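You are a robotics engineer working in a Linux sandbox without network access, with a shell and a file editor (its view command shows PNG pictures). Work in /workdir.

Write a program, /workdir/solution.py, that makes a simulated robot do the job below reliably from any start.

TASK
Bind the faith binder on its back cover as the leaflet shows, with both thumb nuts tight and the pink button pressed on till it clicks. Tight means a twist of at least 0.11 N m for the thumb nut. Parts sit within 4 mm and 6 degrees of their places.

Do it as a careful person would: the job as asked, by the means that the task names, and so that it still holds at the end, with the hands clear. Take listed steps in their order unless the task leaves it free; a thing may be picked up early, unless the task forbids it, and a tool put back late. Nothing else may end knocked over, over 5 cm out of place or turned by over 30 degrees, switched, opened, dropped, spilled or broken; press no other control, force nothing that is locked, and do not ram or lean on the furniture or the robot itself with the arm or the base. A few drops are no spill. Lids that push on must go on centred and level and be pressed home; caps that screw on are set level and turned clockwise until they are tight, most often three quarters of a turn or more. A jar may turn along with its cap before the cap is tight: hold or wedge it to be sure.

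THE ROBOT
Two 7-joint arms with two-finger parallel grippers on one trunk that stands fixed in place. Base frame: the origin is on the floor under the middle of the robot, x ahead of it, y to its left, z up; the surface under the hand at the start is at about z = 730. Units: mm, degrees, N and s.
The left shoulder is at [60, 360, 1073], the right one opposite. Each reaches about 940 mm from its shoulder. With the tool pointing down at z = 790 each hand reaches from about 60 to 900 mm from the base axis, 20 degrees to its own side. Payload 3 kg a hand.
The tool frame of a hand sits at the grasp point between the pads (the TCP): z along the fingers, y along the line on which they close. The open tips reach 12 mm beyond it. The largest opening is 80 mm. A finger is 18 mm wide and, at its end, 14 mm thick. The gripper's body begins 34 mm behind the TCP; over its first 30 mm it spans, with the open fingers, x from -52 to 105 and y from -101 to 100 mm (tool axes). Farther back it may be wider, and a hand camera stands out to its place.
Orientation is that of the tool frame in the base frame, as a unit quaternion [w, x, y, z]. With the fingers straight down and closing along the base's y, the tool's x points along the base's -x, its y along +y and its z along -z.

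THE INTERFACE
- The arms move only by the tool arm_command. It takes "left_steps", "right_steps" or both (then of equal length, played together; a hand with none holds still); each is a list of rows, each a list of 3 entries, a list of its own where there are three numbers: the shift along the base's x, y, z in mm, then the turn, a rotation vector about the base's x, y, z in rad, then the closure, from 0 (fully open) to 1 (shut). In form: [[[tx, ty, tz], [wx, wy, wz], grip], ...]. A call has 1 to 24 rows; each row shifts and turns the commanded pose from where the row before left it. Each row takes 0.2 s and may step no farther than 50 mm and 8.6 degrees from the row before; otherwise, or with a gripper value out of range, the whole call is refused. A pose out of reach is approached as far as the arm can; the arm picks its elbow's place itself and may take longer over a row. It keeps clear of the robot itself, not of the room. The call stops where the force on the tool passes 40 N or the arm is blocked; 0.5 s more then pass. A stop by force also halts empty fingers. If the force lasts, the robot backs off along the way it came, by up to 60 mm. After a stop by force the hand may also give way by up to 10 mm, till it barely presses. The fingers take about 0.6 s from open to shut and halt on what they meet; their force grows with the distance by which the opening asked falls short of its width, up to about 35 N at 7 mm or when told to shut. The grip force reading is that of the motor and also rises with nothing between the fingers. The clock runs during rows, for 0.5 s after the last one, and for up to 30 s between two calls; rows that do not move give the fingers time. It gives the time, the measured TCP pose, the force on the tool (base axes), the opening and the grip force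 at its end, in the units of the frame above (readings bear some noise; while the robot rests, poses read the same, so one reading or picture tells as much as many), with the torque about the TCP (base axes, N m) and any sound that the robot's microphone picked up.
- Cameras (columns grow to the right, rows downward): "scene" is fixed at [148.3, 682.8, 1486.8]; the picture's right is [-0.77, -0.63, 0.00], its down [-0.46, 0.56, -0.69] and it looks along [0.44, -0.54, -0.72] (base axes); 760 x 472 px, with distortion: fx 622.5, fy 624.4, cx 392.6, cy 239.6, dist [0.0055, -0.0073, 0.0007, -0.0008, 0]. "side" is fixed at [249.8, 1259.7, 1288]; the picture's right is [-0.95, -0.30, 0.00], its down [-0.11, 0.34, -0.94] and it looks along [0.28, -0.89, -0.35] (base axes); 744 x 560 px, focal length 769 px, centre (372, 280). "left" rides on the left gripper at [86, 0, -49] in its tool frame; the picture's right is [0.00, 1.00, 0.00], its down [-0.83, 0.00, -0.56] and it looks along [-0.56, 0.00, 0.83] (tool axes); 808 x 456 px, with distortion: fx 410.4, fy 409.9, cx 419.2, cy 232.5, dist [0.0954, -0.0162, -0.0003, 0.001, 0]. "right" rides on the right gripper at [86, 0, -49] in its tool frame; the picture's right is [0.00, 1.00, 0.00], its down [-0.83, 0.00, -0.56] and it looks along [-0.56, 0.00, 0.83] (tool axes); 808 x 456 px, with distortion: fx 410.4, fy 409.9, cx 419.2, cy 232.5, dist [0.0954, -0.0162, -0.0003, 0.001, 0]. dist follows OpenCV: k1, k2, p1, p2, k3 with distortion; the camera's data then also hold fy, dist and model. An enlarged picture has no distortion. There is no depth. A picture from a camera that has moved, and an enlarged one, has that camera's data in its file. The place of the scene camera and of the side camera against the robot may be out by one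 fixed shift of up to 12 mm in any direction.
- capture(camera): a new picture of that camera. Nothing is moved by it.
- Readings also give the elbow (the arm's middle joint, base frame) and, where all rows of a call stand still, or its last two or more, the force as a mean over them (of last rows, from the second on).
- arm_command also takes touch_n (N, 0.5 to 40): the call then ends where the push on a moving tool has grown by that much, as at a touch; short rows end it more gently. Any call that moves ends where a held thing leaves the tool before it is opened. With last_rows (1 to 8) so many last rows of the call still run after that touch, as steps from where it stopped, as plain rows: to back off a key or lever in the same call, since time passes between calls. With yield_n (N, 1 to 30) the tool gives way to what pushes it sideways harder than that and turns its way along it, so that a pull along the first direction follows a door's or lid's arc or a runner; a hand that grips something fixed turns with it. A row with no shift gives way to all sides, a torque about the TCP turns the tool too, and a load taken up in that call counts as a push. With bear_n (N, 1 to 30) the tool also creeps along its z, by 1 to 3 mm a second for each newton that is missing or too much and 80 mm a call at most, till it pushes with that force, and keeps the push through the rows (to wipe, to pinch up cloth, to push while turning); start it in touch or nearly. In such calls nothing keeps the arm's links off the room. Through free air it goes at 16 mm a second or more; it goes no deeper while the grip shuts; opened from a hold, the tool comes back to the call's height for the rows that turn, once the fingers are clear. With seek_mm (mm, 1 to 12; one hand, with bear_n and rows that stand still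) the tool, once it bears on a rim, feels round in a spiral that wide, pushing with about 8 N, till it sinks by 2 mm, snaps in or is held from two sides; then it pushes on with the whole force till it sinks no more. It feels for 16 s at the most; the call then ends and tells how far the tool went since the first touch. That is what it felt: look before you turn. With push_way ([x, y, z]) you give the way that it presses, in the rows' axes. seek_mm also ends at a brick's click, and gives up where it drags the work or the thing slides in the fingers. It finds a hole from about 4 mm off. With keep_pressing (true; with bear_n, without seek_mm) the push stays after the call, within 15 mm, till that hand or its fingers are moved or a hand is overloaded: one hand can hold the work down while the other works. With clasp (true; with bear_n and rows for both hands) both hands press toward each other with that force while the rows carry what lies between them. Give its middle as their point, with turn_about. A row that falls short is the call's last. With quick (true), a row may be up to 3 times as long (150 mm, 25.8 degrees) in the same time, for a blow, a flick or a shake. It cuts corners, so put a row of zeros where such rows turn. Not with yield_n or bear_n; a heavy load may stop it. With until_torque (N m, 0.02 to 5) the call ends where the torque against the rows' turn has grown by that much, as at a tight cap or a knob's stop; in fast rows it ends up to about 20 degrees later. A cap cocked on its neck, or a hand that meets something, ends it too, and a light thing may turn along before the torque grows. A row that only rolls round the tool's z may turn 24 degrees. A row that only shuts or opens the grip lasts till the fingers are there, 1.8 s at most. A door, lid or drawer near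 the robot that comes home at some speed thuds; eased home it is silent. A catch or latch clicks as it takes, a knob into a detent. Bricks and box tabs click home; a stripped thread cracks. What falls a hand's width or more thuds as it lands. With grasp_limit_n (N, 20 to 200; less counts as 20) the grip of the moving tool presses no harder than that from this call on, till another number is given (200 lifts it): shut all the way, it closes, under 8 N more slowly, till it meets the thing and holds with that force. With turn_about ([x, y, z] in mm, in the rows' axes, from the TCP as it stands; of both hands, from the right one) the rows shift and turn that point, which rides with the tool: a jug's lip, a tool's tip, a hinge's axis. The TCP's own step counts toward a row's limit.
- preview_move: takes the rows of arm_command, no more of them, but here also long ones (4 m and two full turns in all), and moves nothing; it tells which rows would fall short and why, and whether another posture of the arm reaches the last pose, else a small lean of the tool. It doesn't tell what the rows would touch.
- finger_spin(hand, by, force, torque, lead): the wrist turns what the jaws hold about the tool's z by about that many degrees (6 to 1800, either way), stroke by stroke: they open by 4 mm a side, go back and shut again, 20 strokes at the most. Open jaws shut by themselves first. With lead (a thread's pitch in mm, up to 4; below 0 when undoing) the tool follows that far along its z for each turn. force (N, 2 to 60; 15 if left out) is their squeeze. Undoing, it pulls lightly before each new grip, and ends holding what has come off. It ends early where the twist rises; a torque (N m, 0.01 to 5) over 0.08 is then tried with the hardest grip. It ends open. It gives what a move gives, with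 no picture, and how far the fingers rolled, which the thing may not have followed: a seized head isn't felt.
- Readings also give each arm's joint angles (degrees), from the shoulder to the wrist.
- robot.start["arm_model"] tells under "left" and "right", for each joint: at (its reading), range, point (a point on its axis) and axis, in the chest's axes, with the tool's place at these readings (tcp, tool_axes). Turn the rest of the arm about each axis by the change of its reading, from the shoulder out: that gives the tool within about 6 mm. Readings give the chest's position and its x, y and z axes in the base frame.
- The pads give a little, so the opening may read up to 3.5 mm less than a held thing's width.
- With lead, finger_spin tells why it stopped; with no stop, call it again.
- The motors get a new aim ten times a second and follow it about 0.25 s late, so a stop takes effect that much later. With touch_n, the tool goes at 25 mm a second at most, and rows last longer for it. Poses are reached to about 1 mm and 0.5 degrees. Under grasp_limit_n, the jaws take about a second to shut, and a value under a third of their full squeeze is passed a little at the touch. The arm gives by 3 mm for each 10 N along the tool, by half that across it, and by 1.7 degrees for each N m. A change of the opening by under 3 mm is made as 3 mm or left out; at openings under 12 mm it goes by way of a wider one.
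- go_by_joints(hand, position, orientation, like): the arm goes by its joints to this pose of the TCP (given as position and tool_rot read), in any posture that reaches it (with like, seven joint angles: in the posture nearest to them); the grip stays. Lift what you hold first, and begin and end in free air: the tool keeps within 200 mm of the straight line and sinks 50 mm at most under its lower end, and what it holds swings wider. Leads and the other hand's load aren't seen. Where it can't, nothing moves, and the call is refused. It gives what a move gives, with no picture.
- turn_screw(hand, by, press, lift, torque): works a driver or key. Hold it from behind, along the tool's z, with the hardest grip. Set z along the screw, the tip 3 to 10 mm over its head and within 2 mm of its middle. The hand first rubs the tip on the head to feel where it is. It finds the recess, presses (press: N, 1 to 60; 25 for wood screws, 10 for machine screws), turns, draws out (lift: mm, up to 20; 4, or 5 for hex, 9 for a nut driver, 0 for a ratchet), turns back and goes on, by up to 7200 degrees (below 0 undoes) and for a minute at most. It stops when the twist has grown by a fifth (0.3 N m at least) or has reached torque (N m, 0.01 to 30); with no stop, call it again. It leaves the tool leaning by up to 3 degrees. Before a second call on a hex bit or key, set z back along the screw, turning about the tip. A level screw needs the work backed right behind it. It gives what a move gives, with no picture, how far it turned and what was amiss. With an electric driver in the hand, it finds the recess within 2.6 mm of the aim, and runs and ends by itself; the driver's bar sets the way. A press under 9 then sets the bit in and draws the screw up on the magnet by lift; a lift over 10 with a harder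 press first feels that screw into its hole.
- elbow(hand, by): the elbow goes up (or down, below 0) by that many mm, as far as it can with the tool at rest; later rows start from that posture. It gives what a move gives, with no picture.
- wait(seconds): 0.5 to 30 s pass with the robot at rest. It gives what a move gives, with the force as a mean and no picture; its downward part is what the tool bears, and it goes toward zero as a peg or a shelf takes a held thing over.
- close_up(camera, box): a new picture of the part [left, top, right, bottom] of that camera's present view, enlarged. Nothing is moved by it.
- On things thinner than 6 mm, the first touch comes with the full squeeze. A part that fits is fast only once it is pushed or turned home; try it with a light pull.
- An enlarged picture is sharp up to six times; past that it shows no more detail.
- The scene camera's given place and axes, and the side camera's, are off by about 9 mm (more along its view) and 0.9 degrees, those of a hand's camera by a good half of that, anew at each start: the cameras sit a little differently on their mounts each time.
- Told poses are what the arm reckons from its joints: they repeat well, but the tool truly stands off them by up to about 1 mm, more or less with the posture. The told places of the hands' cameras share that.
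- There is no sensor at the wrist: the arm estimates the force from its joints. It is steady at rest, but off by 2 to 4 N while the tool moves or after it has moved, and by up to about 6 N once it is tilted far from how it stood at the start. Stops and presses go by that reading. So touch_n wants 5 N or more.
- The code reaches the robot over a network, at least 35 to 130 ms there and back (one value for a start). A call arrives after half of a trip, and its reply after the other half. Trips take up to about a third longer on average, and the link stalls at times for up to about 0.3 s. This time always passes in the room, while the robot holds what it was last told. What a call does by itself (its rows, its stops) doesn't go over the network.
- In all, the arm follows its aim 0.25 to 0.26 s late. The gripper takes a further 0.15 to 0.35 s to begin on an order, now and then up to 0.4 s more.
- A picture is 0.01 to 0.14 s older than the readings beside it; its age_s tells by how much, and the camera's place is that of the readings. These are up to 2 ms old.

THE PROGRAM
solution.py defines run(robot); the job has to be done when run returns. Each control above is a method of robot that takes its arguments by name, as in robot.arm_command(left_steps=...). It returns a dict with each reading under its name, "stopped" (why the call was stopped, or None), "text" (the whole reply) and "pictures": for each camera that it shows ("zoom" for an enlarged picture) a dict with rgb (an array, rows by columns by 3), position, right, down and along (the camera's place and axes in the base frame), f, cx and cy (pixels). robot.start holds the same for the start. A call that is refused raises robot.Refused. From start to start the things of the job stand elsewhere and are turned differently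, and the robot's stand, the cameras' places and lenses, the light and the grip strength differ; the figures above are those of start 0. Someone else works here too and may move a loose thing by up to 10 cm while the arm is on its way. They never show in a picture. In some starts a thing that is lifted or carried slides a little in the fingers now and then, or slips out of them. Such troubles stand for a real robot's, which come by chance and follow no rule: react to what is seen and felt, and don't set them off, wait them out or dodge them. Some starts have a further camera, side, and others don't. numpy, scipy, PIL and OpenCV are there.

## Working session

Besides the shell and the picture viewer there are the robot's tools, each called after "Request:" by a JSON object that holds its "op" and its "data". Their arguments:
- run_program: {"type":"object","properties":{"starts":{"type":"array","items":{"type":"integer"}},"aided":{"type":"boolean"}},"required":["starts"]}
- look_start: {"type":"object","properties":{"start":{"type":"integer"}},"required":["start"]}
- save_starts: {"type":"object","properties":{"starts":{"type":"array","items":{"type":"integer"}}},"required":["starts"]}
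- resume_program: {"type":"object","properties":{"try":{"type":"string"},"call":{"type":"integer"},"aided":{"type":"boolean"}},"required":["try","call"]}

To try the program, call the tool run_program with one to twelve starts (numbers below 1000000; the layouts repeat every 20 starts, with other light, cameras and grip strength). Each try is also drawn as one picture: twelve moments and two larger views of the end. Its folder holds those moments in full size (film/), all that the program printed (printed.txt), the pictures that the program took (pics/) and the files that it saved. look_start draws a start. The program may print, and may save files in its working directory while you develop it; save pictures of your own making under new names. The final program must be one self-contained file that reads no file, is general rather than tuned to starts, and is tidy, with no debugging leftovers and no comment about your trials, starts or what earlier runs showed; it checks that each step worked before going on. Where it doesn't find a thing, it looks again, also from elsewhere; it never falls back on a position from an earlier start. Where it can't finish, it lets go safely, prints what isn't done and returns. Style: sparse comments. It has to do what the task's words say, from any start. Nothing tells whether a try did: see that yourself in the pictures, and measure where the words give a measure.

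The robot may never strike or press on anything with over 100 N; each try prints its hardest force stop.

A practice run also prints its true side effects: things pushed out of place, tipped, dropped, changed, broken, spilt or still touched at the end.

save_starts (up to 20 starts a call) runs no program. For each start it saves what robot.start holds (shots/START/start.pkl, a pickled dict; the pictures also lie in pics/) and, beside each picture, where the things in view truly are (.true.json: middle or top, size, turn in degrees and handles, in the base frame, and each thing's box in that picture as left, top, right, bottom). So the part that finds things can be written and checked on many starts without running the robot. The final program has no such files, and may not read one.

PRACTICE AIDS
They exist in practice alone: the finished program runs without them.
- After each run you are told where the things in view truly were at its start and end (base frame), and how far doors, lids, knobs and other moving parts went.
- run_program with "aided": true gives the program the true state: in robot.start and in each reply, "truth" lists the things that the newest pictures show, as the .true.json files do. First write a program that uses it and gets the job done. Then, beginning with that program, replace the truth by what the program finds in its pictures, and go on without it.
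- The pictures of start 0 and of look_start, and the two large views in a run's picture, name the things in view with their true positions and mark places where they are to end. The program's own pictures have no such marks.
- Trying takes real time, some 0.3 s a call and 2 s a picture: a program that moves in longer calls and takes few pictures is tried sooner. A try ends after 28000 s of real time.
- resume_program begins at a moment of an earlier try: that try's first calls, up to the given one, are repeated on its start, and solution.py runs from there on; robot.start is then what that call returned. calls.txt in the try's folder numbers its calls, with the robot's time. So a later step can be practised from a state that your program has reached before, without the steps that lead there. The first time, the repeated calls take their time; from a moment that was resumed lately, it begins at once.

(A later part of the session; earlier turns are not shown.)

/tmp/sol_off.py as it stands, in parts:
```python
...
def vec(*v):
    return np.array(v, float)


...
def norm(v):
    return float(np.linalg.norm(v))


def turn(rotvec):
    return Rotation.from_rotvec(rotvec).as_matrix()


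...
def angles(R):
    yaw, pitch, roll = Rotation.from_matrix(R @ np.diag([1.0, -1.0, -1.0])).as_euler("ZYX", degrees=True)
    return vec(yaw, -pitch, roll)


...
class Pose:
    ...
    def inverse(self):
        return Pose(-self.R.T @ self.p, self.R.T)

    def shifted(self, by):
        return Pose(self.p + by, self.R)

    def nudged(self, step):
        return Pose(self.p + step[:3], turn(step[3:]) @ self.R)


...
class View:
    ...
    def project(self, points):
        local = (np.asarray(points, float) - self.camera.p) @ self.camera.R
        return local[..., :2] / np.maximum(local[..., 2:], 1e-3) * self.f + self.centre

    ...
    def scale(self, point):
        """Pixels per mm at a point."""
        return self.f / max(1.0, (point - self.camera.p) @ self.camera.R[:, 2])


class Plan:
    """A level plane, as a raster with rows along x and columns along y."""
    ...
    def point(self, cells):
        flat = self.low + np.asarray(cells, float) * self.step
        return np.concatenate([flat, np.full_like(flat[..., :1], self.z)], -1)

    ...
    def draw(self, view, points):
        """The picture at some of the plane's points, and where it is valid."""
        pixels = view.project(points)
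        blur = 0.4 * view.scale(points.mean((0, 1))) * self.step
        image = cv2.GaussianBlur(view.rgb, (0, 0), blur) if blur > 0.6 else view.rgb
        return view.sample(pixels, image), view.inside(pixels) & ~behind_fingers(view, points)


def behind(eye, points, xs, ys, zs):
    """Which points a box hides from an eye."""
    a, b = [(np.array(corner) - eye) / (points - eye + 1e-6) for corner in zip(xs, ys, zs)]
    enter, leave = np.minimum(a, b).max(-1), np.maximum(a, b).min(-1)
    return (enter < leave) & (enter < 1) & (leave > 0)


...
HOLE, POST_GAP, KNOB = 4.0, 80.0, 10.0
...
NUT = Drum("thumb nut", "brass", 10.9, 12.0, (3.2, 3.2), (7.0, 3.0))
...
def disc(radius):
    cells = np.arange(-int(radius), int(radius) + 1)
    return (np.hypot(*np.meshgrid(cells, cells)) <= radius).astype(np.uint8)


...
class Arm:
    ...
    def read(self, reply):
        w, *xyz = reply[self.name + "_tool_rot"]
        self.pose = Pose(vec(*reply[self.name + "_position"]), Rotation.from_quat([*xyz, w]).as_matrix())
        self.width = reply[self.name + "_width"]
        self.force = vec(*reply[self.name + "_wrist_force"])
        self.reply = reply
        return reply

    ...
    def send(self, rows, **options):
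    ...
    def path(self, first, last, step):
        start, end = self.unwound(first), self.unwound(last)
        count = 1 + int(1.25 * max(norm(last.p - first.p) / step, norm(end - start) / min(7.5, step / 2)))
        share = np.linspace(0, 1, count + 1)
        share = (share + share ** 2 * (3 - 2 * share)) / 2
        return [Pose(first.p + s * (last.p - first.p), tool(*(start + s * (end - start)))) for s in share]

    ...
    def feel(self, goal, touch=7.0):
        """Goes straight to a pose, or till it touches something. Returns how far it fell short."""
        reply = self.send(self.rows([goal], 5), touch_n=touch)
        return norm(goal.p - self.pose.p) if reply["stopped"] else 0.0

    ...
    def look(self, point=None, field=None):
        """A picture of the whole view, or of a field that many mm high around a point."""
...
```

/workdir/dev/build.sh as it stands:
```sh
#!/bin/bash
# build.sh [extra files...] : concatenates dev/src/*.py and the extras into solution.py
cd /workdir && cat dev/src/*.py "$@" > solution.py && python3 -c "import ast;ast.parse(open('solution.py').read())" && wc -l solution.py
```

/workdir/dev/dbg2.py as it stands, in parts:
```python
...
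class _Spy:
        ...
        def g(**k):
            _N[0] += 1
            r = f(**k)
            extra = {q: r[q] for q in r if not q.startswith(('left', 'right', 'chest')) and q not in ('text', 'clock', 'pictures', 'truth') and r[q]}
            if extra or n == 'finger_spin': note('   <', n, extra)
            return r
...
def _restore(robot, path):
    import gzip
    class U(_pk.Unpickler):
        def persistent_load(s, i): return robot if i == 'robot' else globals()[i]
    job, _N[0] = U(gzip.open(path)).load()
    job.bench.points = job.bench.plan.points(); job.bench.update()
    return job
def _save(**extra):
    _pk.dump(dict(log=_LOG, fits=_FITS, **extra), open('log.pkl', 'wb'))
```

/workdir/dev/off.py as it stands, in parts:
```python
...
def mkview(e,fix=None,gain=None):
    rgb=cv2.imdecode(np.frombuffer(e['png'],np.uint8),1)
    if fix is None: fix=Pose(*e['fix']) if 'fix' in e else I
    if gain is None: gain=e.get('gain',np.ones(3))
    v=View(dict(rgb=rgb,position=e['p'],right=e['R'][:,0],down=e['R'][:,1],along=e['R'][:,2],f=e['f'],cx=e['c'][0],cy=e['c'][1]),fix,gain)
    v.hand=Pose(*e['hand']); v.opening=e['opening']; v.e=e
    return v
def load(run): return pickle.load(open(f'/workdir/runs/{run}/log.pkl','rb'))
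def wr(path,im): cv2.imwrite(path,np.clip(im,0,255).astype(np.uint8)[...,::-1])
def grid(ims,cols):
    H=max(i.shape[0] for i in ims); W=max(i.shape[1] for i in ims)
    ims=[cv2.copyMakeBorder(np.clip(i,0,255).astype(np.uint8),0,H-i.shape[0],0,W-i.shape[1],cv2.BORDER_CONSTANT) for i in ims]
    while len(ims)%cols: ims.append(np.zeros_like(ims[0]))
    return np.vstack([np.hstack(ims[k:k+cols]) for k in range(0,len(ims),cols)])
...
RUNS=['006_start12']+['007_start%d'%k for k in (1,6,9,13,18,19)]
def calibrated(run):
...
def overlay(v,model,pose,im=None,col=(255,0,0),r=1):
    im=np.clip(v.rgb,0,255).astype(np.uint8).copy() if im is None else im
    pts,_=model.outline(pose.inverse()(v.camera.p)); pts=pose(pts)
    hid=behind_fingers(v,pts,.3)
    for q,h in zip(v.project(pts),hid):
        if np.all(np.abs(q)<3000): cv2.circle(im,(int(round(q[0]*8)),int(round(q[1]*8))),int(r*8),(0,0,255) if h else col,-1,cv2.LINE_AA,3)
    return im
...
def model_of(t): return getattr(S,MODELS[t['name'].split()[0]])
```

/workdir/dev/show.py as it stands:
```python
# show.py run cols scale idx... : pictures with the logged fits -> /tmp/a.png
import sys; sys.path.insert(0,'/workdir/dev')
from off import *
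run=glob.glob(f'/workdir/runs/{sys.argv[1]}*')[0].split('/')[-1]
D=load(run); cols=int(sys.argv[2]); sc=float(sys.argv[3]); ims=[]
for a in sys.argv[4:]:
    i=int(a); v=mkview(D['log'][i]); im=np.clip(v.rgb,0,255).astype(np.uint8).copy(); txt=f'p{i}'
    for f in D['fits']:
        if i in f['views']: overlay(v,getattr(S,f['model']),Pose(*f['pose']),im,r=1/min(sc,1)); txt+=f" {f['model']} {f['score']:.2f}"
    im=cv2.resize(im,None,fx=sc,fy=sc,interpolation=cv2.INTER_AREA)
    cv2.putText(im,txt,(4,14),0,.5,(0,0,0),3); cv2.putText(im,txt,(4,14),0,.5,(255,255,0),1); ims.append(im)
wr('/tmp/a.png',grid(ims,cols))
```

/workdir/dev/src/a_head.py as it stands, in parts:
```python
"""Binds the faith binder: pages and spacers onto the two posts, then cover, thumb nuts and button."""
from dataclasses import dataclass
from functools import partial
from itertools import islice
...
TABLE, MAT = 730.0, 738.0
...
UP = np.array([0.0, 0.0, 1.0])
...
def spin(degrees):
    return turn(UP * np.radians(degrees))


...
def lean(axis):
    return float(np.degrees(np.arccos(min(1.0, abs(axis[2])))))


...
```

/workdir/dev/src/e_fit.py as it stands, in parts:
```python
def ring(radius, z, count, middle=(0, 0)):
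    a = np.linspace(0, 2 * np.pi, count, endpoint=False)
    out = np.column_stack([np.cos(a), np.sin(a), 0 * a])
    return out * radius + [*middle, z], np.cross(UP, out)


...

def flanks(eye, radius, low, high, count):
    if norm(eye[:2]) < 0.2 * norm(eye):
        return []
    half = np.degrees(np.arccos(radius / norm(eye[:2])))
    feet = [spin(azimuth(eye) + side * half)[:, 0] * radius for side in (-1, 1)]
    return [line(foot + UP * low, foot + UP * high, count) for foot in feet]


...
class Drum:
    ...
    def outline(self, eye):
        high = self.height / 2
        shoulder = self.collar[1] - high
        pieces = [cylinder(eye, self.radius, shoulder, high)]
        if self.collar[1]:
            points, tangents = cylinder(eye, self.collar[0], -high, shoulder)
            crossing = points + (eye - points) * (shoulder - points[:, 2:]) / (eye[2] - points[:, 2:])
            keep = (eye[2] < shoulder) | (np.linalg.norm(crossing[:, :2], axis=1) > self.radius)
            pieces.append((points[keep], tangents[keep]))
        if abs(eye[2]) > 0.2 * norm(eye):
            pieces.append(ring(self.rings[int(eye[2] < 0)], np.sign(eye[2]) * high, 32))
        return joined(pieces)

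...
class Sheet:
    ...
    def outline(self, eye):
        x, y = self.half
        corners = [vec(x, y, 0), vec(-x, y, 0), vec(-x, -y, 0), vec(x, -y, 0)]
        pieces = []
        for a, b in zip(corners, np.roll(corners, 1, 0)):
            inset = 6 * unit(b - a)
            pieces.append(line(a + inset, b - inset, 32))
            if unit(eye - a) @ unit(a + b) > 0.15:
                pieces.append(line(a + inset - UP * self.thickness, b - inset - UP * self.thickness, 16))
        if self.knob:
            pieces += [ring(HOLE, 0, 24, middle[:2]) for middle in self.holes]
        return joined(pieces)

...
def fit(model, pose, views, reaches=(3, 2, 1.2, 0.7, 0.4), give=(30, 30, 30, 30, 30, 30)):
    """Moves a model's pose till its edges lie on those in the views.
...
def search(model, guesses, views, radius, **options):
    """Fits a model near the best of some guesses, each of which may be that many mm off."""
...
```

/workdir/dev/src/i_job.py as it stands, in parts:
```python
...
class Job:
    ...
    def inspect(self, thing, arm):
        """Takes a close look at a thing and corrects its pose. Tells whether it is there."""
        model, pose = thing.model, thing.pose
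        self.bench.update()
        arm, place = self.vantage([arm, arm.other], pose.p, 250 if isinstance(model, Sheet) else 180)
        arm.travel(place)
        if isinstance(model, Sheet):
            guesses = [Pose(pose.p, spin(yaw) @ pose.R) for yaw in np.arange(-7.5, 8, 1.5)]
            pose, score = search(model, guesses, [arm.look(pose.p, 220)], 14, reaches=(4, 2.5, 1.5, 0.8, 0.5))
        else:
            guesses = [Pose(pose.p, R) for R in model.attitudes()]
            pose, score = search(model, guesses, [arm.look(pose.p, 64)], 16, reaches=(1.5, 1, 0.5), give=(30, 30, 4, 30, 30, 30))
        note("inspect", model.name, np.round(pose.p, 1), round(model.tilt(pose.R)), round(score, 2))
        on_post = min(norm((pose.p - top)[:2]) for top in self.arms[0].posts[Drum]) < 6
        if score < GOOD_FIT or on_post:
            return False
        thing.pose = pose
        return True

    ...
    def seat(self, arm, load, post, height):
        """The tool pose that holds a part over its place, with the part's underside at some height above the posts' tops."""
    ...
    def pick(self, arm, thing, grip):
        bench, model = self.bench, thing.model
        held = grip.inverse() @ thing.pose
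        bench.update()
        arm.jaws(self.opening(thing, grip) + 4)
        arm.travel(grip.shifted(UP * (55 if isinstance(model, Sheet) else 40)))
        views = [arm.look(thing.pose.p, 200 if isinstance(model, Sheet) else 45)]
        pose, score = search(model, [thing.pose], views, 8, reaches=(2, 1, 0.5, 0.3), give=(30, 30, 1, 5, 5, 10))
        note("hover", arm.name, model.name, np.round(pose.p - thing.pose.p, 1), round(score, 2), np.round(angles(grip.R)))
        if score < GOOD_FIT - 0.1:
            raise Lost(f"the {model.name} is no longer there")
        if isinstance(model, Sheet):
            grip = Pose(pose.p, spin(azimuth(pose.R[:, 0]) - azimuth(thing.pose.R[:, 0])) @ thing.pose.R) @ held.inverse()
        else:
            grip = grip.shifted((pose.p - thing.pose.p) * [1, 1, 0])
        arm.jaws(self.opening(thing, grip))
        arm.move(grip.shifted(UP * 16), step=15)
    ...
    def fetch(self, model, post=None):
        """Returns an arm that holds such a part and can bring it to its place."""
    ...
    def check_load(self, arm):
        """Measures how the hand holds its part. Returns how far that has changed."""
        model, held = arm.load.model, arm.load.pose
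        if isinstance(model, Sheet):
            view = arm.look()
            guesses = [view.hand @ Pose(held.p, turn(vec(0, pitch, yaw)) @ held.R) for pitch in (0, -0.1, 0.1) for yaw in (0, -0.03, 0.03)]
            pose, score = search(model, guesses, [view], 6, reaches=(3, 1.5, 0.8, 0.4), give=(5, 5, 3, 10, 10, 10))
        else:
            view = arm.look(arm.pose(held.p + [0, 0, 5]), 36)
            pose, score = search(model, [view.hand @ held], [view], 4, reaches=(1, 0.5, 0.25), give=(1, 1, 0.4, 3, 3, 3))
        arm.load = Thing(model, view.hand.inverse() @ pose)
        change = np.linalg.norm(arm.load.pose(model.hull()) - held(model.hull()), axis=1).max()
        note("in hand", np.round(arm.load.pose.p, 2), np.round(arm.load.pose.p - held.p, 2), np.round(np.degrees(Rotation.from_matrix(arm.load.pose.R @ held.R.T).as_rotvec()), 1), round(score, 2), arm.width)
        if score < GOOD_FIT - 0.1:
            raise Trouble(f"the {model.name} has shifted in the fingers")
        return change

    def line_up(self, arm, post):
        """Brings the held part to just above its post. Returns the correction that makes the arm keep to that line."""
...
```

View /tmp/a.png

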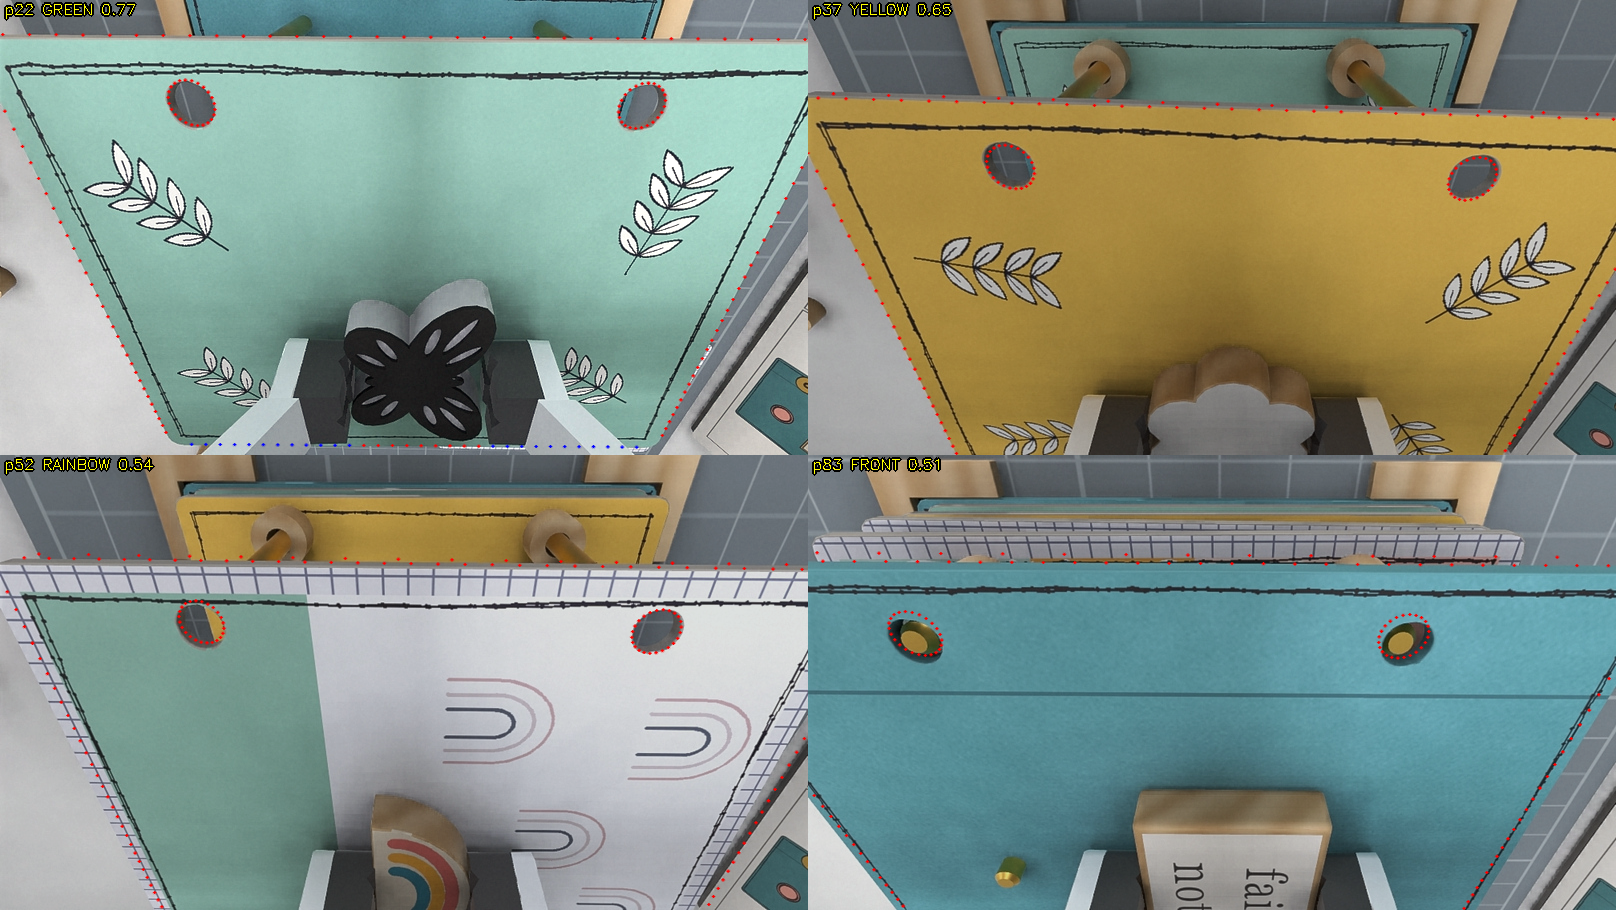

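```bash
cd /workdir && python3 - <<'EOF'
p='/workdir/dev/src/e_fit.py'; s=open(p).read()
s=s.replace('''        if self.knob:
            pieces += [ring(HOLE, 0, 24, middle[:2]) for middle in self.holes]
''','''        for middle in self.holes if self.knob else ():
            points, tangents = ring(HOLE, -self.thickness, 24, middle[:2])
            keep = np.linalg.norm(toward(eye, points, 0) - middle, axis=1) < HOLE - 0.6
            pieces += [ring(HOLE, 0, 32, middle[:2]), (points[keep], tangents[keep])]
''')
s=s.replace('''            crossing = points + (eye - points) * (shoulder - points[:, 2:]) / (eye[2] - points[:, 2:])
            keep = (eye[2] < shoulder) | (np.linalg.norm(crossing[:, :2], axis=1) > self.radius)
''','''            keep = (eye[2] < shoulder) | (np.linalg.norm(toward(eye, points, shoulder)[:, :2], axis=1) > self.radius)
''')
s=s.replace('''def flanks(''','''def toward(eye, points, z):
    """Where the lines from some points to an eye pass a height."""
    return points + (eye - points) * (z - points[:, 2:]) / (eye[2] - points[:, 2:])


def flanks(''',1)
open(p,'w').write(s)
EOF
cat > /tmp/v.py <<'EOF'
import sys,time; sys.path.insert(0,'/workdir/dev')
from off import *
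np.set_printoptions(precision=2,suppress=True)
D=load('011_start9'); ims=[]
prev=None
for f in D['fits']:
    i=f['views'][0]
    if i not in (22,23,37,38,52,53,67,68,82,83): continue
    m=getattr(S,f['model']); v=mkview(D['log'][i])
    if i in (22,37,52,67,82): held=v.hand.inverse()@Pose(*f['guess'])
    t=time.time()
    pad=vec(0,0,9)
    guesses=[v.hand@Pose(pad+[0,0,z],turn(np.radians([r,p,0])))@Pose(-pad,np.eye(3))@held for p in np.arange(-12,7,1.5) for r in (-2,0,2) for z in (0,1.5)]
    pose,sc=search(m,guesses,[v],5,reaches=(1.5,.8,.4),give=(5,5,3,10,10,10))
    h=v.hand.inverse()@pose
    print(i,m.name,round(f['score'],2),'->',round(sc,2),h(m.holes).ravel(),np.degrees(Rotation.from_matrix(h.R@held.R.T).as_rotvec()),h([-15,0,5])-held([-15,0,5]),'old',(v.hand.inverse()@Pose(*f['pose']))(m.holes).ravel()-h(m.holes).ravel(),round(time.time()-t,1))
    if i in (52,67,82,83): ims.append(overlay(v,m,pose))
wr('/tmp/a.png',grid(ims,2))
EOF
python3 /tmp/v.py
```

```text
22 green page 0.77 -> 0.7 [ 60.99  38.98  17.98  61.01 -41.02  17.99] [ 0.09 -3.17 -0.13] [ 0.59 -0.69  1.13] old [ 0.   -0.02  0.01 -0.01 -0.02  0.03] 0.2
23 green page 0.76 -> 0.7 [ 60.39  38.92  17.88  60.47 -41.08  17.98] [ 0.03 -3.14 -0.09] [ 0.01 -0.81  1.11] old [ 0.61 -0.02  0.06  0.54 -0.02  0.03] 0.2
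37 yellow page 0.65 -> 0.6 [ 59.56  40.94  18.23  61.04 -39.04  18.38] [-0.13 -3.7   1.09] [ 0.07 -0.59  0.38] old [-0.01  0.03  0.01  0.    0.03 -0.01] 0.2
38 yellow page 0.66 -> 0.62 [ 59.67  41.11  17.66  61.24 -38.87  17.63] [-0.   -3.08  1.14] [ 0.13 -0.46  0.36] old [ 0.   -0.04 -0.   -0.01 -0.04  0.03] 0.2
52 rainbow page 0.54 -> 0.6 [ 59.58  39.8   18.57  59.53 -40.2   19.31] [-0.7  -1.44 -0.01] [-0.05  0.33  2.31] old [ 0.62 -0.64 -0.84  0.15 -0.56  1.9 ] 0.2
53 rainbow page 0.54 -> 0.54 [ 59.46  39.82  19.14  59.31 -40.18  19.36] [-0.33 -3.46 -0.09] [0.06 0.47 0.49] old [ 1.1  -1.04 -2.18 -0.05 -0.83  3.28] 0.2
67 striped page 0.53 -> 0.65 [ 61.48  41.17  14.36  61.44 -38.83  14.89] [-0.48  0.43 -0.1 ] [-0.26  0.55  1.48] old [ 0.75 -0.94 -1.52  2.8  -0.87  0.63] 0.2
68 striped page 0.57 -> 0.55 [ 62.11  39.85  10.08  61.83 -40.15  10.67] [-0.52  4.48 -0.29] [ 0.09 -0.56  1.55] old [-0.57  1.18  2.3   0.06  1.2   3.6 ] 0.3
82 front cover 0.57 -> 0.59 [ 60.12  27.83  13.5   60.33 -52.17  12.6 ] [1.4  2.   0.26] [ 0.82  0.61 -0.96] old [-0.08 -0.08  3.11 -0.3  -0.08  3.58] 0.2
83 front cover 0.51 -> 0.55 [ 59.89  27.22  13.89  59.75 -52.78  13.41] [1.1  1.17 0.01] [ 0.46  0.26 -1.28] old [1.04 0.14 0.41 1.21 0.14 0.41] 0.3
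```

View /tmp/a.png

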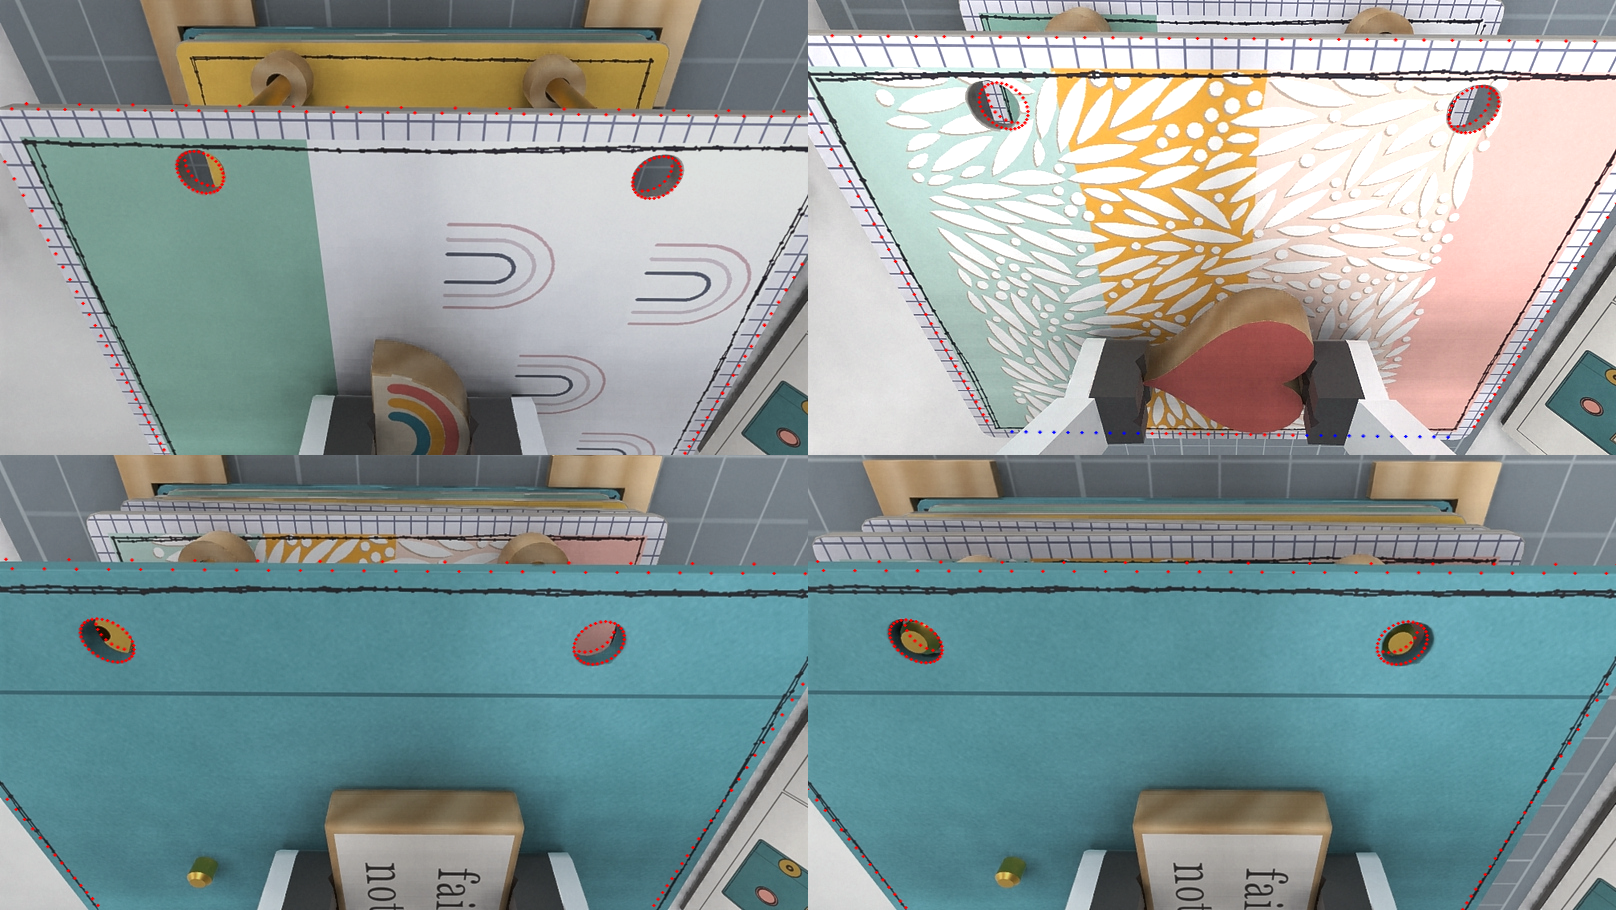

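```bash
cd /workdir && cat >> dev/src/e_fit.py <<'EOF'


def marks(view, sheet, pose, margin):
    """Marks of a sheet's print, as places in its frame and their descriptors."""
    plan = Plan(-vec(*sheet.half) - margin, vec(*sheet.half) + margin, 0.22, 0.0)
    points = plan.points()
    image, valid = plan.draw(view, pose(points))
    eye = pose.inverse()(view.camera.p)
    valid &= ~behind(eye, points, *(np.array(sheet.knob) + [-2, 2]), (-1, KNOB + 1))
    grey = np.log(image.mean(-1) + 20)
    grey = np.clip(128 + 200 * (grey - cv2.GaussianBlur(grey, (0, 0), 12)), 0, 255).astype(np.uint8)
    mask = ndimage.binary_erosion(valid, iterations=6).astype(np.uint8)
    found, codes = cv2.SIFT_create(2500, contrastThreshold=0.012, edgeThreshold=20).detectAndCompute(grey, mask)
    return plan.point(np.reshape([mark.pt[::-1] for mark in found], (-1, 2))), codes


def follow(sheet, known, view, guess):
    """A sheet's pose, from marks of its print whose places are known. Returns it and how many marks agree."""
    places, codes = marks(view, sheet, guess, 8)
    matches = cv2.BFMatcher(crossCheck=True).match(known[1], codes) if len(places) else []
    pairs = [(known[0][m.queryIdx], places[m.trainIdx]) for m in matches]
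    pairs = np.array([pair for pair in pairs if norm(pair[0] - pair[1]) < 25])
    if len(pairs) < 12:
        return guess, 0
    agree = cv2.findHomography(pairs[:, 0, :2], pairs[:, 1, :2], cv2.RANSAC, 0.3, maxIters=5000)[1].ravel() > 0
    points, pixels = pairs[agree, 0], view.project(guess(pairs[agree, 1]))

    def misses(x):
        return np.r_[(view.project(guess.nudged(x)(points)) - pixels).ravel(), x * [0.02, 0.02, 0.02, 1, 1, 1]]

    x = optimize.least_squares(misses, np.zeros(6), x_scale=[1, 1, 1, 0.02, 0.02, 0.02], loss="soft_l1").x
    return guess.nudged(x), int(np.sum(np.linalg.norm(misses(x)[:-6].reshape(-1, 2), axis=1) < 1.5))
EOF
cat > /tmp/v.py <<'EOF'
import sys,time; sys.path.insert(0,'/workdir/dev')
from off import *
np.set_printoptions(precision=2,suppress=True)
D=load('011_start9'); ims=[]
F={f['views'][0]:f for f in D['fits']}
for i in (22,23,37,38,52,53,67,68,82,83):
    f=F[i]; m=getattr(S,f['model']); v=mkview(D['log'][i])
    if i in (22,37,52,67,82):
        held=v.hand.inverse()@Pose(*f['guess']); known=marks(mkview(D['log'][i-1]),m,Pose(*F[i-1]['pose']),-1)
    t=time.time()
    pose,n=follow(m,known,v,v.hand@held)
    p2,sc=fit(m,pose,[v],(.5,.3),(.3,.3,.3,.2,.2,.2))
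    h=v.hand.inverse()@pose
    print(i,m.name,len(known[0]),n,round(sc,2),h(m.holes).ravel(),np.degrees(Rotation.from_matrix(h.R@held.R.T).as_rotvec()),h([-15,0,5])-held([-15,0,5]),'edge',(v.hand.inverse()@p2)(m.holes).ravel()-h(m.holes).ravel(),round(time.time()-t,1))
    if i in (52,67,82,83): ims.append(overlay(v,m,pose))
wr('/tmp/a.png',grid(ims,2))
EOF
python3 /tmp/v.py
```

```text
22 green page 1749 229 0.66 [ 60.58  38.88  17.9   60.63 -41.12  17.9 ] [ 0.1  -3.17 -0.11] [ 0.19 -0.82  1.04] edge [ 0.01  0.02  0.03 -0.05  0.02  0.11] 0.4
23 green page 1749 208 0.67 [ 60.58  38.87  17.87  60.61 -41.13  17.88] [ 0.09 -3.15 -0.12] [ 0.19 -0.82  1.04] edge [-0.12  0.05  0.04 -0.11  0.05  0.1 ] 0.4
37 yellow page 2039 195 0.59 [ 59.79  40.92  18.06  61.29 -39.07  18.2 ] [-0.13 -3.68  1.1 ] [ 0.31 -0.62  0.21] edge [-0.23  0.04  0.17 -0.24  0.04  0.17] 0.4
38 yellow page 2039 208 0.61 [ 59.91  40.86  17.51  61.42 -39.13  17.62] [-0.11 -3.15  1.1 ] [ 0.35 -0.69  0.22] edge [-0.23  0.16  0.12 -0.19  0.16  0.06] 0.4
52 rainbow page 1827 218 0.59 [ 59.37  40.06  19.15  59.52 -39.94  19.19] [-0.19 -3.54  0.13] [0.14 0.5  0.33] edge [ 0.13 -0.11  0.04  0.07 -0.11  0.16] 0.4
53 rainbow page 1827 221 0.51 [ 59.37  40.07  19.15  59.53 -39.93  19.19] [-0.19 -3.54  0.13] [0.15 0.5  0.32] edge [ 0.12 -0.09  0.07  0.07 -0.09  0.18] 0.4
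67 striped page 1818 473 0.57 [ 61.93  40.33  13.45  62.06 -39.67  13.3 ] [-0.    0.16  0.02] [ 0.31 -0.38 -0.07] edge [-0.14  0.11  0.06 -0.05  0.11  0.07] 0.4
68 striped page 1818 448 0.63 [ 62.23  40.19  10.71  62.16 -39.81  10.43] [ 0.1   2.78 -0.12] [ 0.35 -0.36 -0.08] edge [-0.02 -0.04  0.03 -0.05 -0.04  0.07] 0.4
82 front cover 1337 107 0.51 [ 59.61  26.28  14.18  59.31 -53.72  14.75] [ 0.34 -0.15 -0.1 ] [ 0.21 -0.61 -1.91] edge [ 0.08 -0.07  0.05  0.04 -0.07  0.1 ] 0.4
83 front cover 1337 138 0.51 [ 59.61  26.28  14.17  59.33 -53.72  14.73] [ 0.35 -0.12 -0.08] [ 0.22 -0.63 -1.89] edge [ 0.11 -0.04  0.    0.09 -0.04  0.06] 0.4
```

View /tmp/a.png

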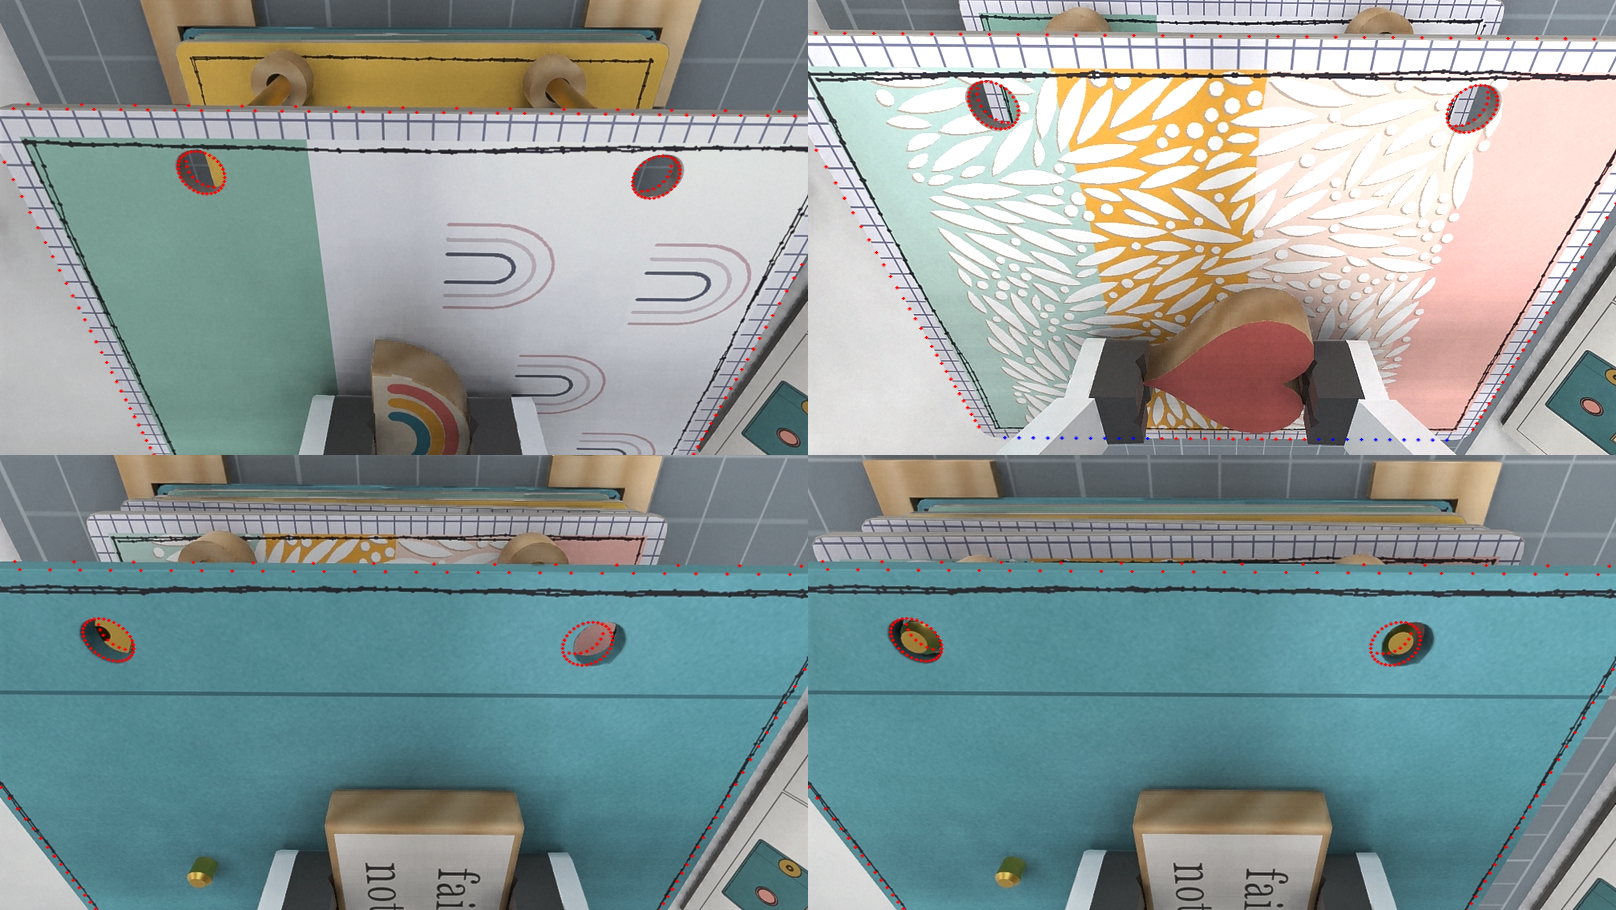

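```bash
cd /workdir && python3 dev/show.py 011 2 1 80 81; grep "p8[01]" runs/011_start9/notes.txt
```

```text
[307|p80] inspect front cover [518.9 299.9 738.2] 0 0.73
[310|p81] hover left front cover [ 0.4 -2.7  0.3] 0.68 [-178.    0.   -0.]
```

View /tmp/a.png

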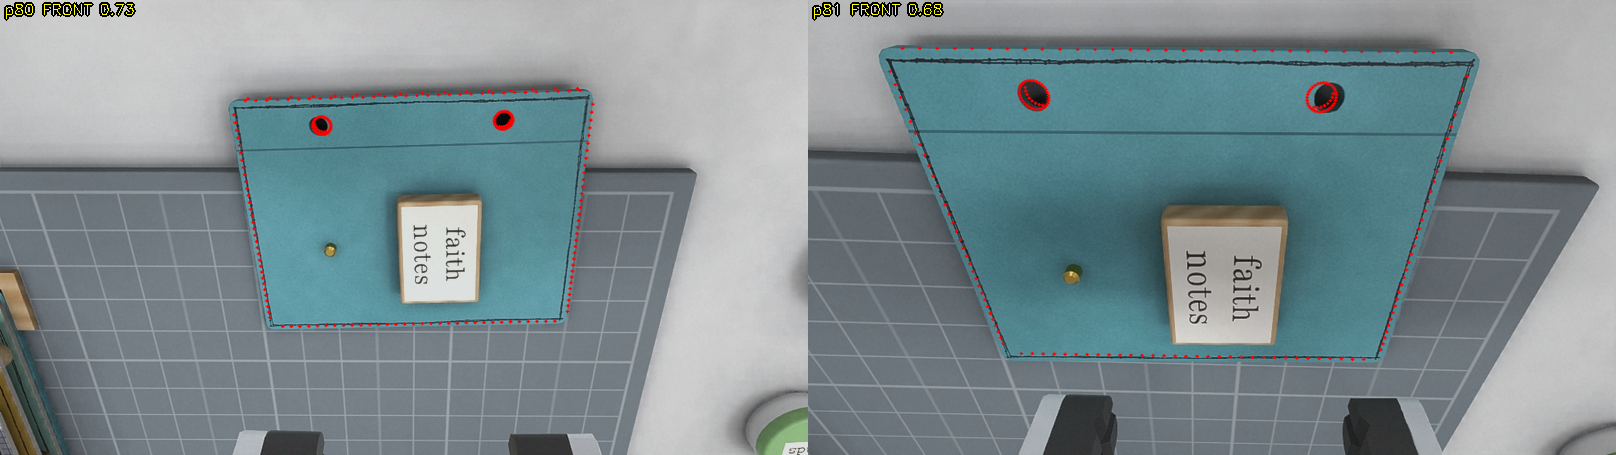

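```bash
cd /workdir && cat >> dev/src/e_fit.py <<'EOF'


def seek_sheet(sheet, guess, view, radius, yaws):
    """Fits a sheet that lies about flat, at first with its stitching and other thin dark lines wiped out."""
    plain = copy(view)
    plain.rgb = cv2.morphologyEx(view.rgb, cv2.MORPH_CLOSE, disc(max(2.0, 1.4 * view.scale(guess.p))))
    guesses = [Pose(guess.p + UP * z, spin(yaw) @ guess.R) for yaw in yaws for z in (0, -4, -8, 4)]
    pose = search(sheet, guesses, [plain], radius, reaches=(5, 3, 2, 1))[0]
    return fit(sheet, pose, [view], (0.8, 0.5, 0.3))
EOF
python3 - <<'EOF'
p='/workdir/dev/src/a_head.py'; s=open(p).read()
s=s.replace("from dataclasses import dataclass\n","from copy import copy\nfrom dataclasses import dataclass\n")
open(p,'w').write(s)
EOF
cat > /tmp/v.py <<'EOF'
import sys,time; sys.path.insert(0,'/workdir/dev')
from off import *
np.set_printoptions(precision=1,suppress=True)
rng=np.random.default_rng(0); ims=[]
class H:
    def outline(s,eye): return ring(4,0,40)
def test(m,g,v,tag):
    res=[]
    for k in range(4):
        g2=Pose(g.p+np.r_[rng.uniform(-8,8,2),0],spin(rng.uniform(-5,5))@g.R)
        res.append(seek_sheet(m,g2,v,14,np.arange(-7.5,8,1.5)))
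    p,s=min(res,key=lambda r:r[1])
    hs=[fit(H(),p@Pose(h,np.eye(3)),[v],(1,.5,.3),(3,3,.01,.01,.01,.01)) for h in m.holes]
    err=max(norm(q.p-p(h)) for (q,_),h in zip(hs,m.holes))
    spread=max(norm(r[0].p-p.p) for r in res)
    out=f'{m.name[:3]} {s:.2f} h{err:.1f} d{spread:.1f} t{lean(p.R[:,2]):.0f}'
    if err>.4 or spread>.6 or s<.7: ims.append(overlay(v,m,p)[:,130:680]); out+='*'
    return out
for run in RUNS:
    D=calibrated(run); o=[]
    for e in D['log']:
        if e['tag']!='page': continue
        t=e['thing']; m=model_of(t)
        o.append(test(m,Pose(vec(*t['centre'][:2],MAT+m.thickness),spin(t['yaw']+180)),mkview(e),run)+f"/{t['tilt']}")
    print(run,' | '.join(o))
D=load('011_start9'); F={f['views'][0]:f for f in D['fits']}
print(' | '.join(test(getattr(S,F[i]['model']),Pose(*F[i]['pose']),mkview(D['log'][i]),'') for i in (20,21,35,36,50,51,65,66,80,81)))
if ims: wr('/tmp/a.png',grid(ims[:6],3))
EOF
python3 /tmp/v.py
```

```text
006_start12 yel 0.95 h0.1 d0.0 t0/0 | fro 0.92 h0.1 d0.0 t4/4 | rai 0.82 h0.2 d0.0 t5/5 | gre 0.89 h0.3 d0.0 t0/0 | str 0.93 h0.1 d0.0 t0/0
007_start1 fro 0.97 h0.1 d0.0 t0/0 | yel 0.92 h0.2 d0.0 t0/0 | rai 0.88 h0.4 d0.0 t0/0 | gre 0.95 h0.1 d0.0 t0/0 | str 0.97 h0.1 d0.0 t0/0
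007_start6 yel 0.92 h0.2 d0.0 t0/0 | fro 0.95 h0.1 d0.0 t0/0 | rai 0.77 h0.2 d0.0 t0/0 | gre 0.93 h0.1 d0.0 t0/0 | str 0.85 h0.1 d0.0 t0/0
007_start9 yel 0.95 h0.1 d0.0 t0/0 | fro 0.91 h0.2 d0.0 t0/0 | rai 0.95 h0.1 d0.0 t0/0 | gre 0.89 h0.2 d0.0 t0/0 | str 0.93 h0.1 d0.0 t0/0
007_start13 yel 0.91 h0.1 d0.0 t0/0 | fro 0.93 h0.2 d0.0 t0/0 | rai 0.95 h0.1 d0.0 t0/0 | gre 0.91 h0.1 d0.0 t0/0 | str 0.93 h0.1 d0.0 t0/0
007_start18 yel 0.92 h0.2 d0.0 t0/0 | fro 0.97 h0.1 d0.0 t0/0 | rai 0.92 h0.2 d0.0 t0/0 | gre 0.86 h0.1 d0.0 t0/0 | str 0.88 h0.1 d0.0 t0/0
007_start19 yel 0.91 h0.1 d0.0 t0/0 | fro 0.94 h0.1 d0.0 t3/3 | rai 0.90 h0.3 d0.0 t0/0 | gre 0.86 h0.1 d0.0 t0/0 | str 0.93 h0.1 d0.0 t0/0
gre 0.86 h0.3 d0.0 t0 | gre 0.91 h0.2 d0.0 t0 | yel 0.92 h0.1 d0.0 t0 | yel 0.82 h0.2 d0.0 t0 | rai 0.93 h0.1 d0.0 t0 | rai 0.81 h0.2 d0.0 t0 | str 0.88 h0.2 d0.0 t0 | str 0.86 h0.1 d0.0 t0 | fro 0.83 h0.1 d0.0 t0 | fro 0.93 h0.1 d0.0 t0
```

```bash
cd /workdir
python3 - <<'EOF'
p='/workdir/dev/src/i_job.py'; s=open(p).read()
s=s.replace('''            guesses = [Pose(pose.p, spin(yaw) @ pose.R) for yaw in np.arange(-7.5, 8, 1.5)]
            pose, score = search(model, guesses, [arm.look(pose.p, 220)], 14, reaches=(4, 2.5, 1.5, 0.8, 0.5))
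''','''            pose, score = seek_sheet(model, pose, arm.look(pose.p, 220), 14, np.arange(-7.5, 8, 1.5))
''')
s=s.replace('''        views = [arm.look(thing.pose.p, 200 if isinstance(model, Sheet) else 45)]
        pose, score = search(model, [thing.pose], views, 8, reaches=(2, 1, 0.5, 0.3), give=(30, 30, 1, 5, 5, 10))
''','''        if isinstance(model, Sheet):
            view = arm.look()
            pose, score = seek_sheet(model, thing.pose, view, 8, (-1.5, 0, 1.5))
            self.print = marks(view, model, pose, -1)
        else:
            view = arm.look(thing.pose.p, 45)
            pose, score = search(model, [thing.pose], [view], 8, reaches=(2, 1, 0.5, 0.3), give=(30, 30, 1, 5, 5, 10))
''')
s=s.replace('''            guesses = [view.hand @ Pose(held.p, turn(vec(0, pitch, yaw)) @ held.R) for pitch in (0, -0.1, 0.1) for yaw in (0, -0.03, 0.03)]
            pose, score = search(model, guesses, [view], 6, reaches=(3, 1.5, 0.8, 0.4), give=(5, 5, 3, 10, 10, 10))
''','''            pose, count = follow(model, self.print, view, view.hand @ held)
            score = count / 60
''')
open(p,'w').write(s)
EOF
cat > dev/p4.py <<'EOF'


def _say(a, tag):
    r = a.reply
    print(tag, np.round(a.pose.p, 1), np.round(angles(a.pose.R), 1), 'w', a.width, 'F', a.force, 'T', r[a.name + '_wrist_torque'], r['stopped'], [l for l in r['text'].split('\n') if not l.startswith(('left', 'right', 'chest', 'clock', 'stopped'))])
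def run(robot):
    robot = _Spy(robot)
    job = _restore(robot, '/workdir/runs/011_start9/state13.pkl')
    try:
        post = 0
        arm = job.fetch(NUT, post)
        offset = job.line_up(arm, post)
        print('top', arm.posts[Drum][post], 'held', arm.load.pose.p)
        short = arm.feel(job.seat(arm, arm.load, post, -13).shifted(offset)); _say(arm, f'feel {short:.1f}')
        arm.look(arm.pose([0, 0, 12]), 50)
        for k in range(3):
            arm.send([(np.zeros(3), -UP * np.radians(15))] * 3, bear_n=5); _say(arm, 'roll')
        arm.look(arm.pose([0, 0, 12]), 50)
        load, arm.load = arm.load, None
        for k in range(2):
            arm.read(robot.finger_spin(hand=arm.name, by=720, force=20, torque=0.15, lead=1.0)); _say(arm, 'spin')
            arm.aim = arm.pose
            v = arm.look(arm.pose([0, 0, 12]), 50)
            print(search(NUT, [Pose(arm.pose(load.pose.p), np.eye(3))], [v], 6, reaches=(1, .5, .3)))
    finally:
        _save()
EOF
dev/build.sh dev/dbg2.py dev/p4.py; tail -3 runs/011_start9/calls.txt
```

```text
1413 solution.py
324 483.8 s arm_command
325 485.2 s arm_command
326 485.3 s close_up
```

Request:
{"op": "resume_program", "data": {"try": "011_start9", "call": 326}}

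```text
start 9: the program ran to its end; ended at 614 s after 26 calls; force stops 0; side effects: none; picture: runs/012_start9/film.png
truly, at the start (base frame, mm): green album page middle [777.0, -311.0, 744.0], turned -170.0 degrees; wooden spacer middle [482.0, 10.0, 735.0], turned -119.0 degrees; wooden spacer middle [483.0, -216.0, 735.0], turned -159.0 degrees; yellow album page middle [727.0, 200.0, 744.0], turned -90.0 degrees; wooden spacer middle [506.0, -25.0, 743.0], turned 86.0 degrees; wooden spacer middle [414.0, -48.0, 735.0], turned 163.0 degrees; rainbow album page middle [693.0, 368.0, 744.0], turned -59.0 degrees; wooden spacer middle [481.0, -361.0, 735.0], turned -170.0 degrees; wooden spacer middle [576.0, -77.0, 743.0], turned 52.0 degrees; striped album page middle [727.0, -136.0, 744.0], turned -90.0 degrees; wooden spacer middle [534.0, -280.0, 743.0], turned 104.0 degrees; wooden spacer middle [536.0, -380.0, 735.0], turned 107.0 degrees; front cover middle [519.0, 299.0, 745.0], turned 2.0 degrees; thumb nut middle [426.0, 13.0, 736.0], turned 126.0 degrees; thumb nut middle [524.0, 39.0, 744.0], turned 44.0 degrees; pink cover button middle [597.0, -354.0, 743.0], turned -73.0 degrees
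truly, at the end (base frame, mm): green album page middle [635.0, 33.0, 748.0], turned -90.0 degrees; wooden spacer middle [674.0, 78.0, 763.0], turned -120.0 degrees; wooden spacer middle [675.0, 79.0, 776.0], turned -161.0 degrees; yellow album page middle [635.0, 33.0, 761.0], turned -90.0 degrees; wooden spacer middle [594.0, 78.0, 750.0], turned 59.0 degrees; wooden spacer middle [594.0, 79.0, 763.0], turned -152.0 degrees; rainbow album page middle [635.0, 33.0, 774.0], turned -91.0 degrees; wooden spacer middle [675.0, 78.0, 789.0], turned -179.0 degrees; wooden spacer middle [674.0, 79.0, 750.0], turned 22.0 degrees; striped album page middle [635.0, 34.0, 787.0], turned -90.0 degrees; wooden spacer middle [595.0, 79.0, 776.0], turned 89.0 degrees; wooden spacer middle [595.0, 79.0, 789.0], turned -180.0 degrees; front cover middle [635.0, 30.0, 801.0], turned -90.0 degrees; thumb nut middle [675.0, 79.0, 807.0], turned 22.0 degrees; thumb nut middle [524.0, 39.0, 744.0], turned 44.0 degrees; pink cover button middle [597.0, -354.0, 743.0], turned -73.0 degrees
top [674.04  78.21 810.5 ] held [0.18 0.13 9.01]
feel 7.6 [673.9  78.7 820. ] [179.8   0.1   1.1] w 20.7 F [ 1.6 -0.5 -0.4] T [0.06, 0.23, -0.05] stopped in row 5 (left hand): the force on the tool changed by as much as was asked; the commanded pose now lies on the row's line, as far along as the tool got []
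roll [674.1  78.9 819.8] [134.9   0.1   1.2] w 20.7 F [-0.2  3.4  4.3] T [0.07, 0.11, 0.01] None []
roll [674.5  78.8 819.7] [89.8  0.1  1.1] w 20.7 F [1.8 4.4 6.1] T [-0.18, 0.09, -0.05] None []
roll [674.7  78.5 819.5] [45.   0.2  1.1] w 20.7 F [-0.8  2.2  5.1] T [-0.07, 0.08, -0.05] None []
spin [674.9  77.5 817. ] [44.7  0.7  2.2] w 32.9 F [-0.2  2.3 -2.1] T [-0.21, 0.07, -0.04] None ['fingers rolled: 720.0', 'strokes: 6']
(Pose(p=array([675.23,  78.8 , 809.06]), R=array([[ 1.  , -0.  , -0.01],
       [ 0.  ,  1.  ,  0.  ],
       [ 0.01, -0.  ,  1.  ]])), 0.8314387050912302)
spin [674.9  78.6 816.9] [44.3  0.3  2.5] w 31.8 F [ 0.8  0.5 -1.3] T [-0.08, 0.14, -0.02] None ['fingers rolled: 720.0', 'strokes: 6']
(Pose(p=array([675.64,  79.79, 807.5 ]), R=array([[ 1.  , -0.  , -0.01],
       [ 0.  ,  1.  ,  0.  ],
       [ 0.01, -0.  ,  1.  ]])), 0.8332489266578845)
```

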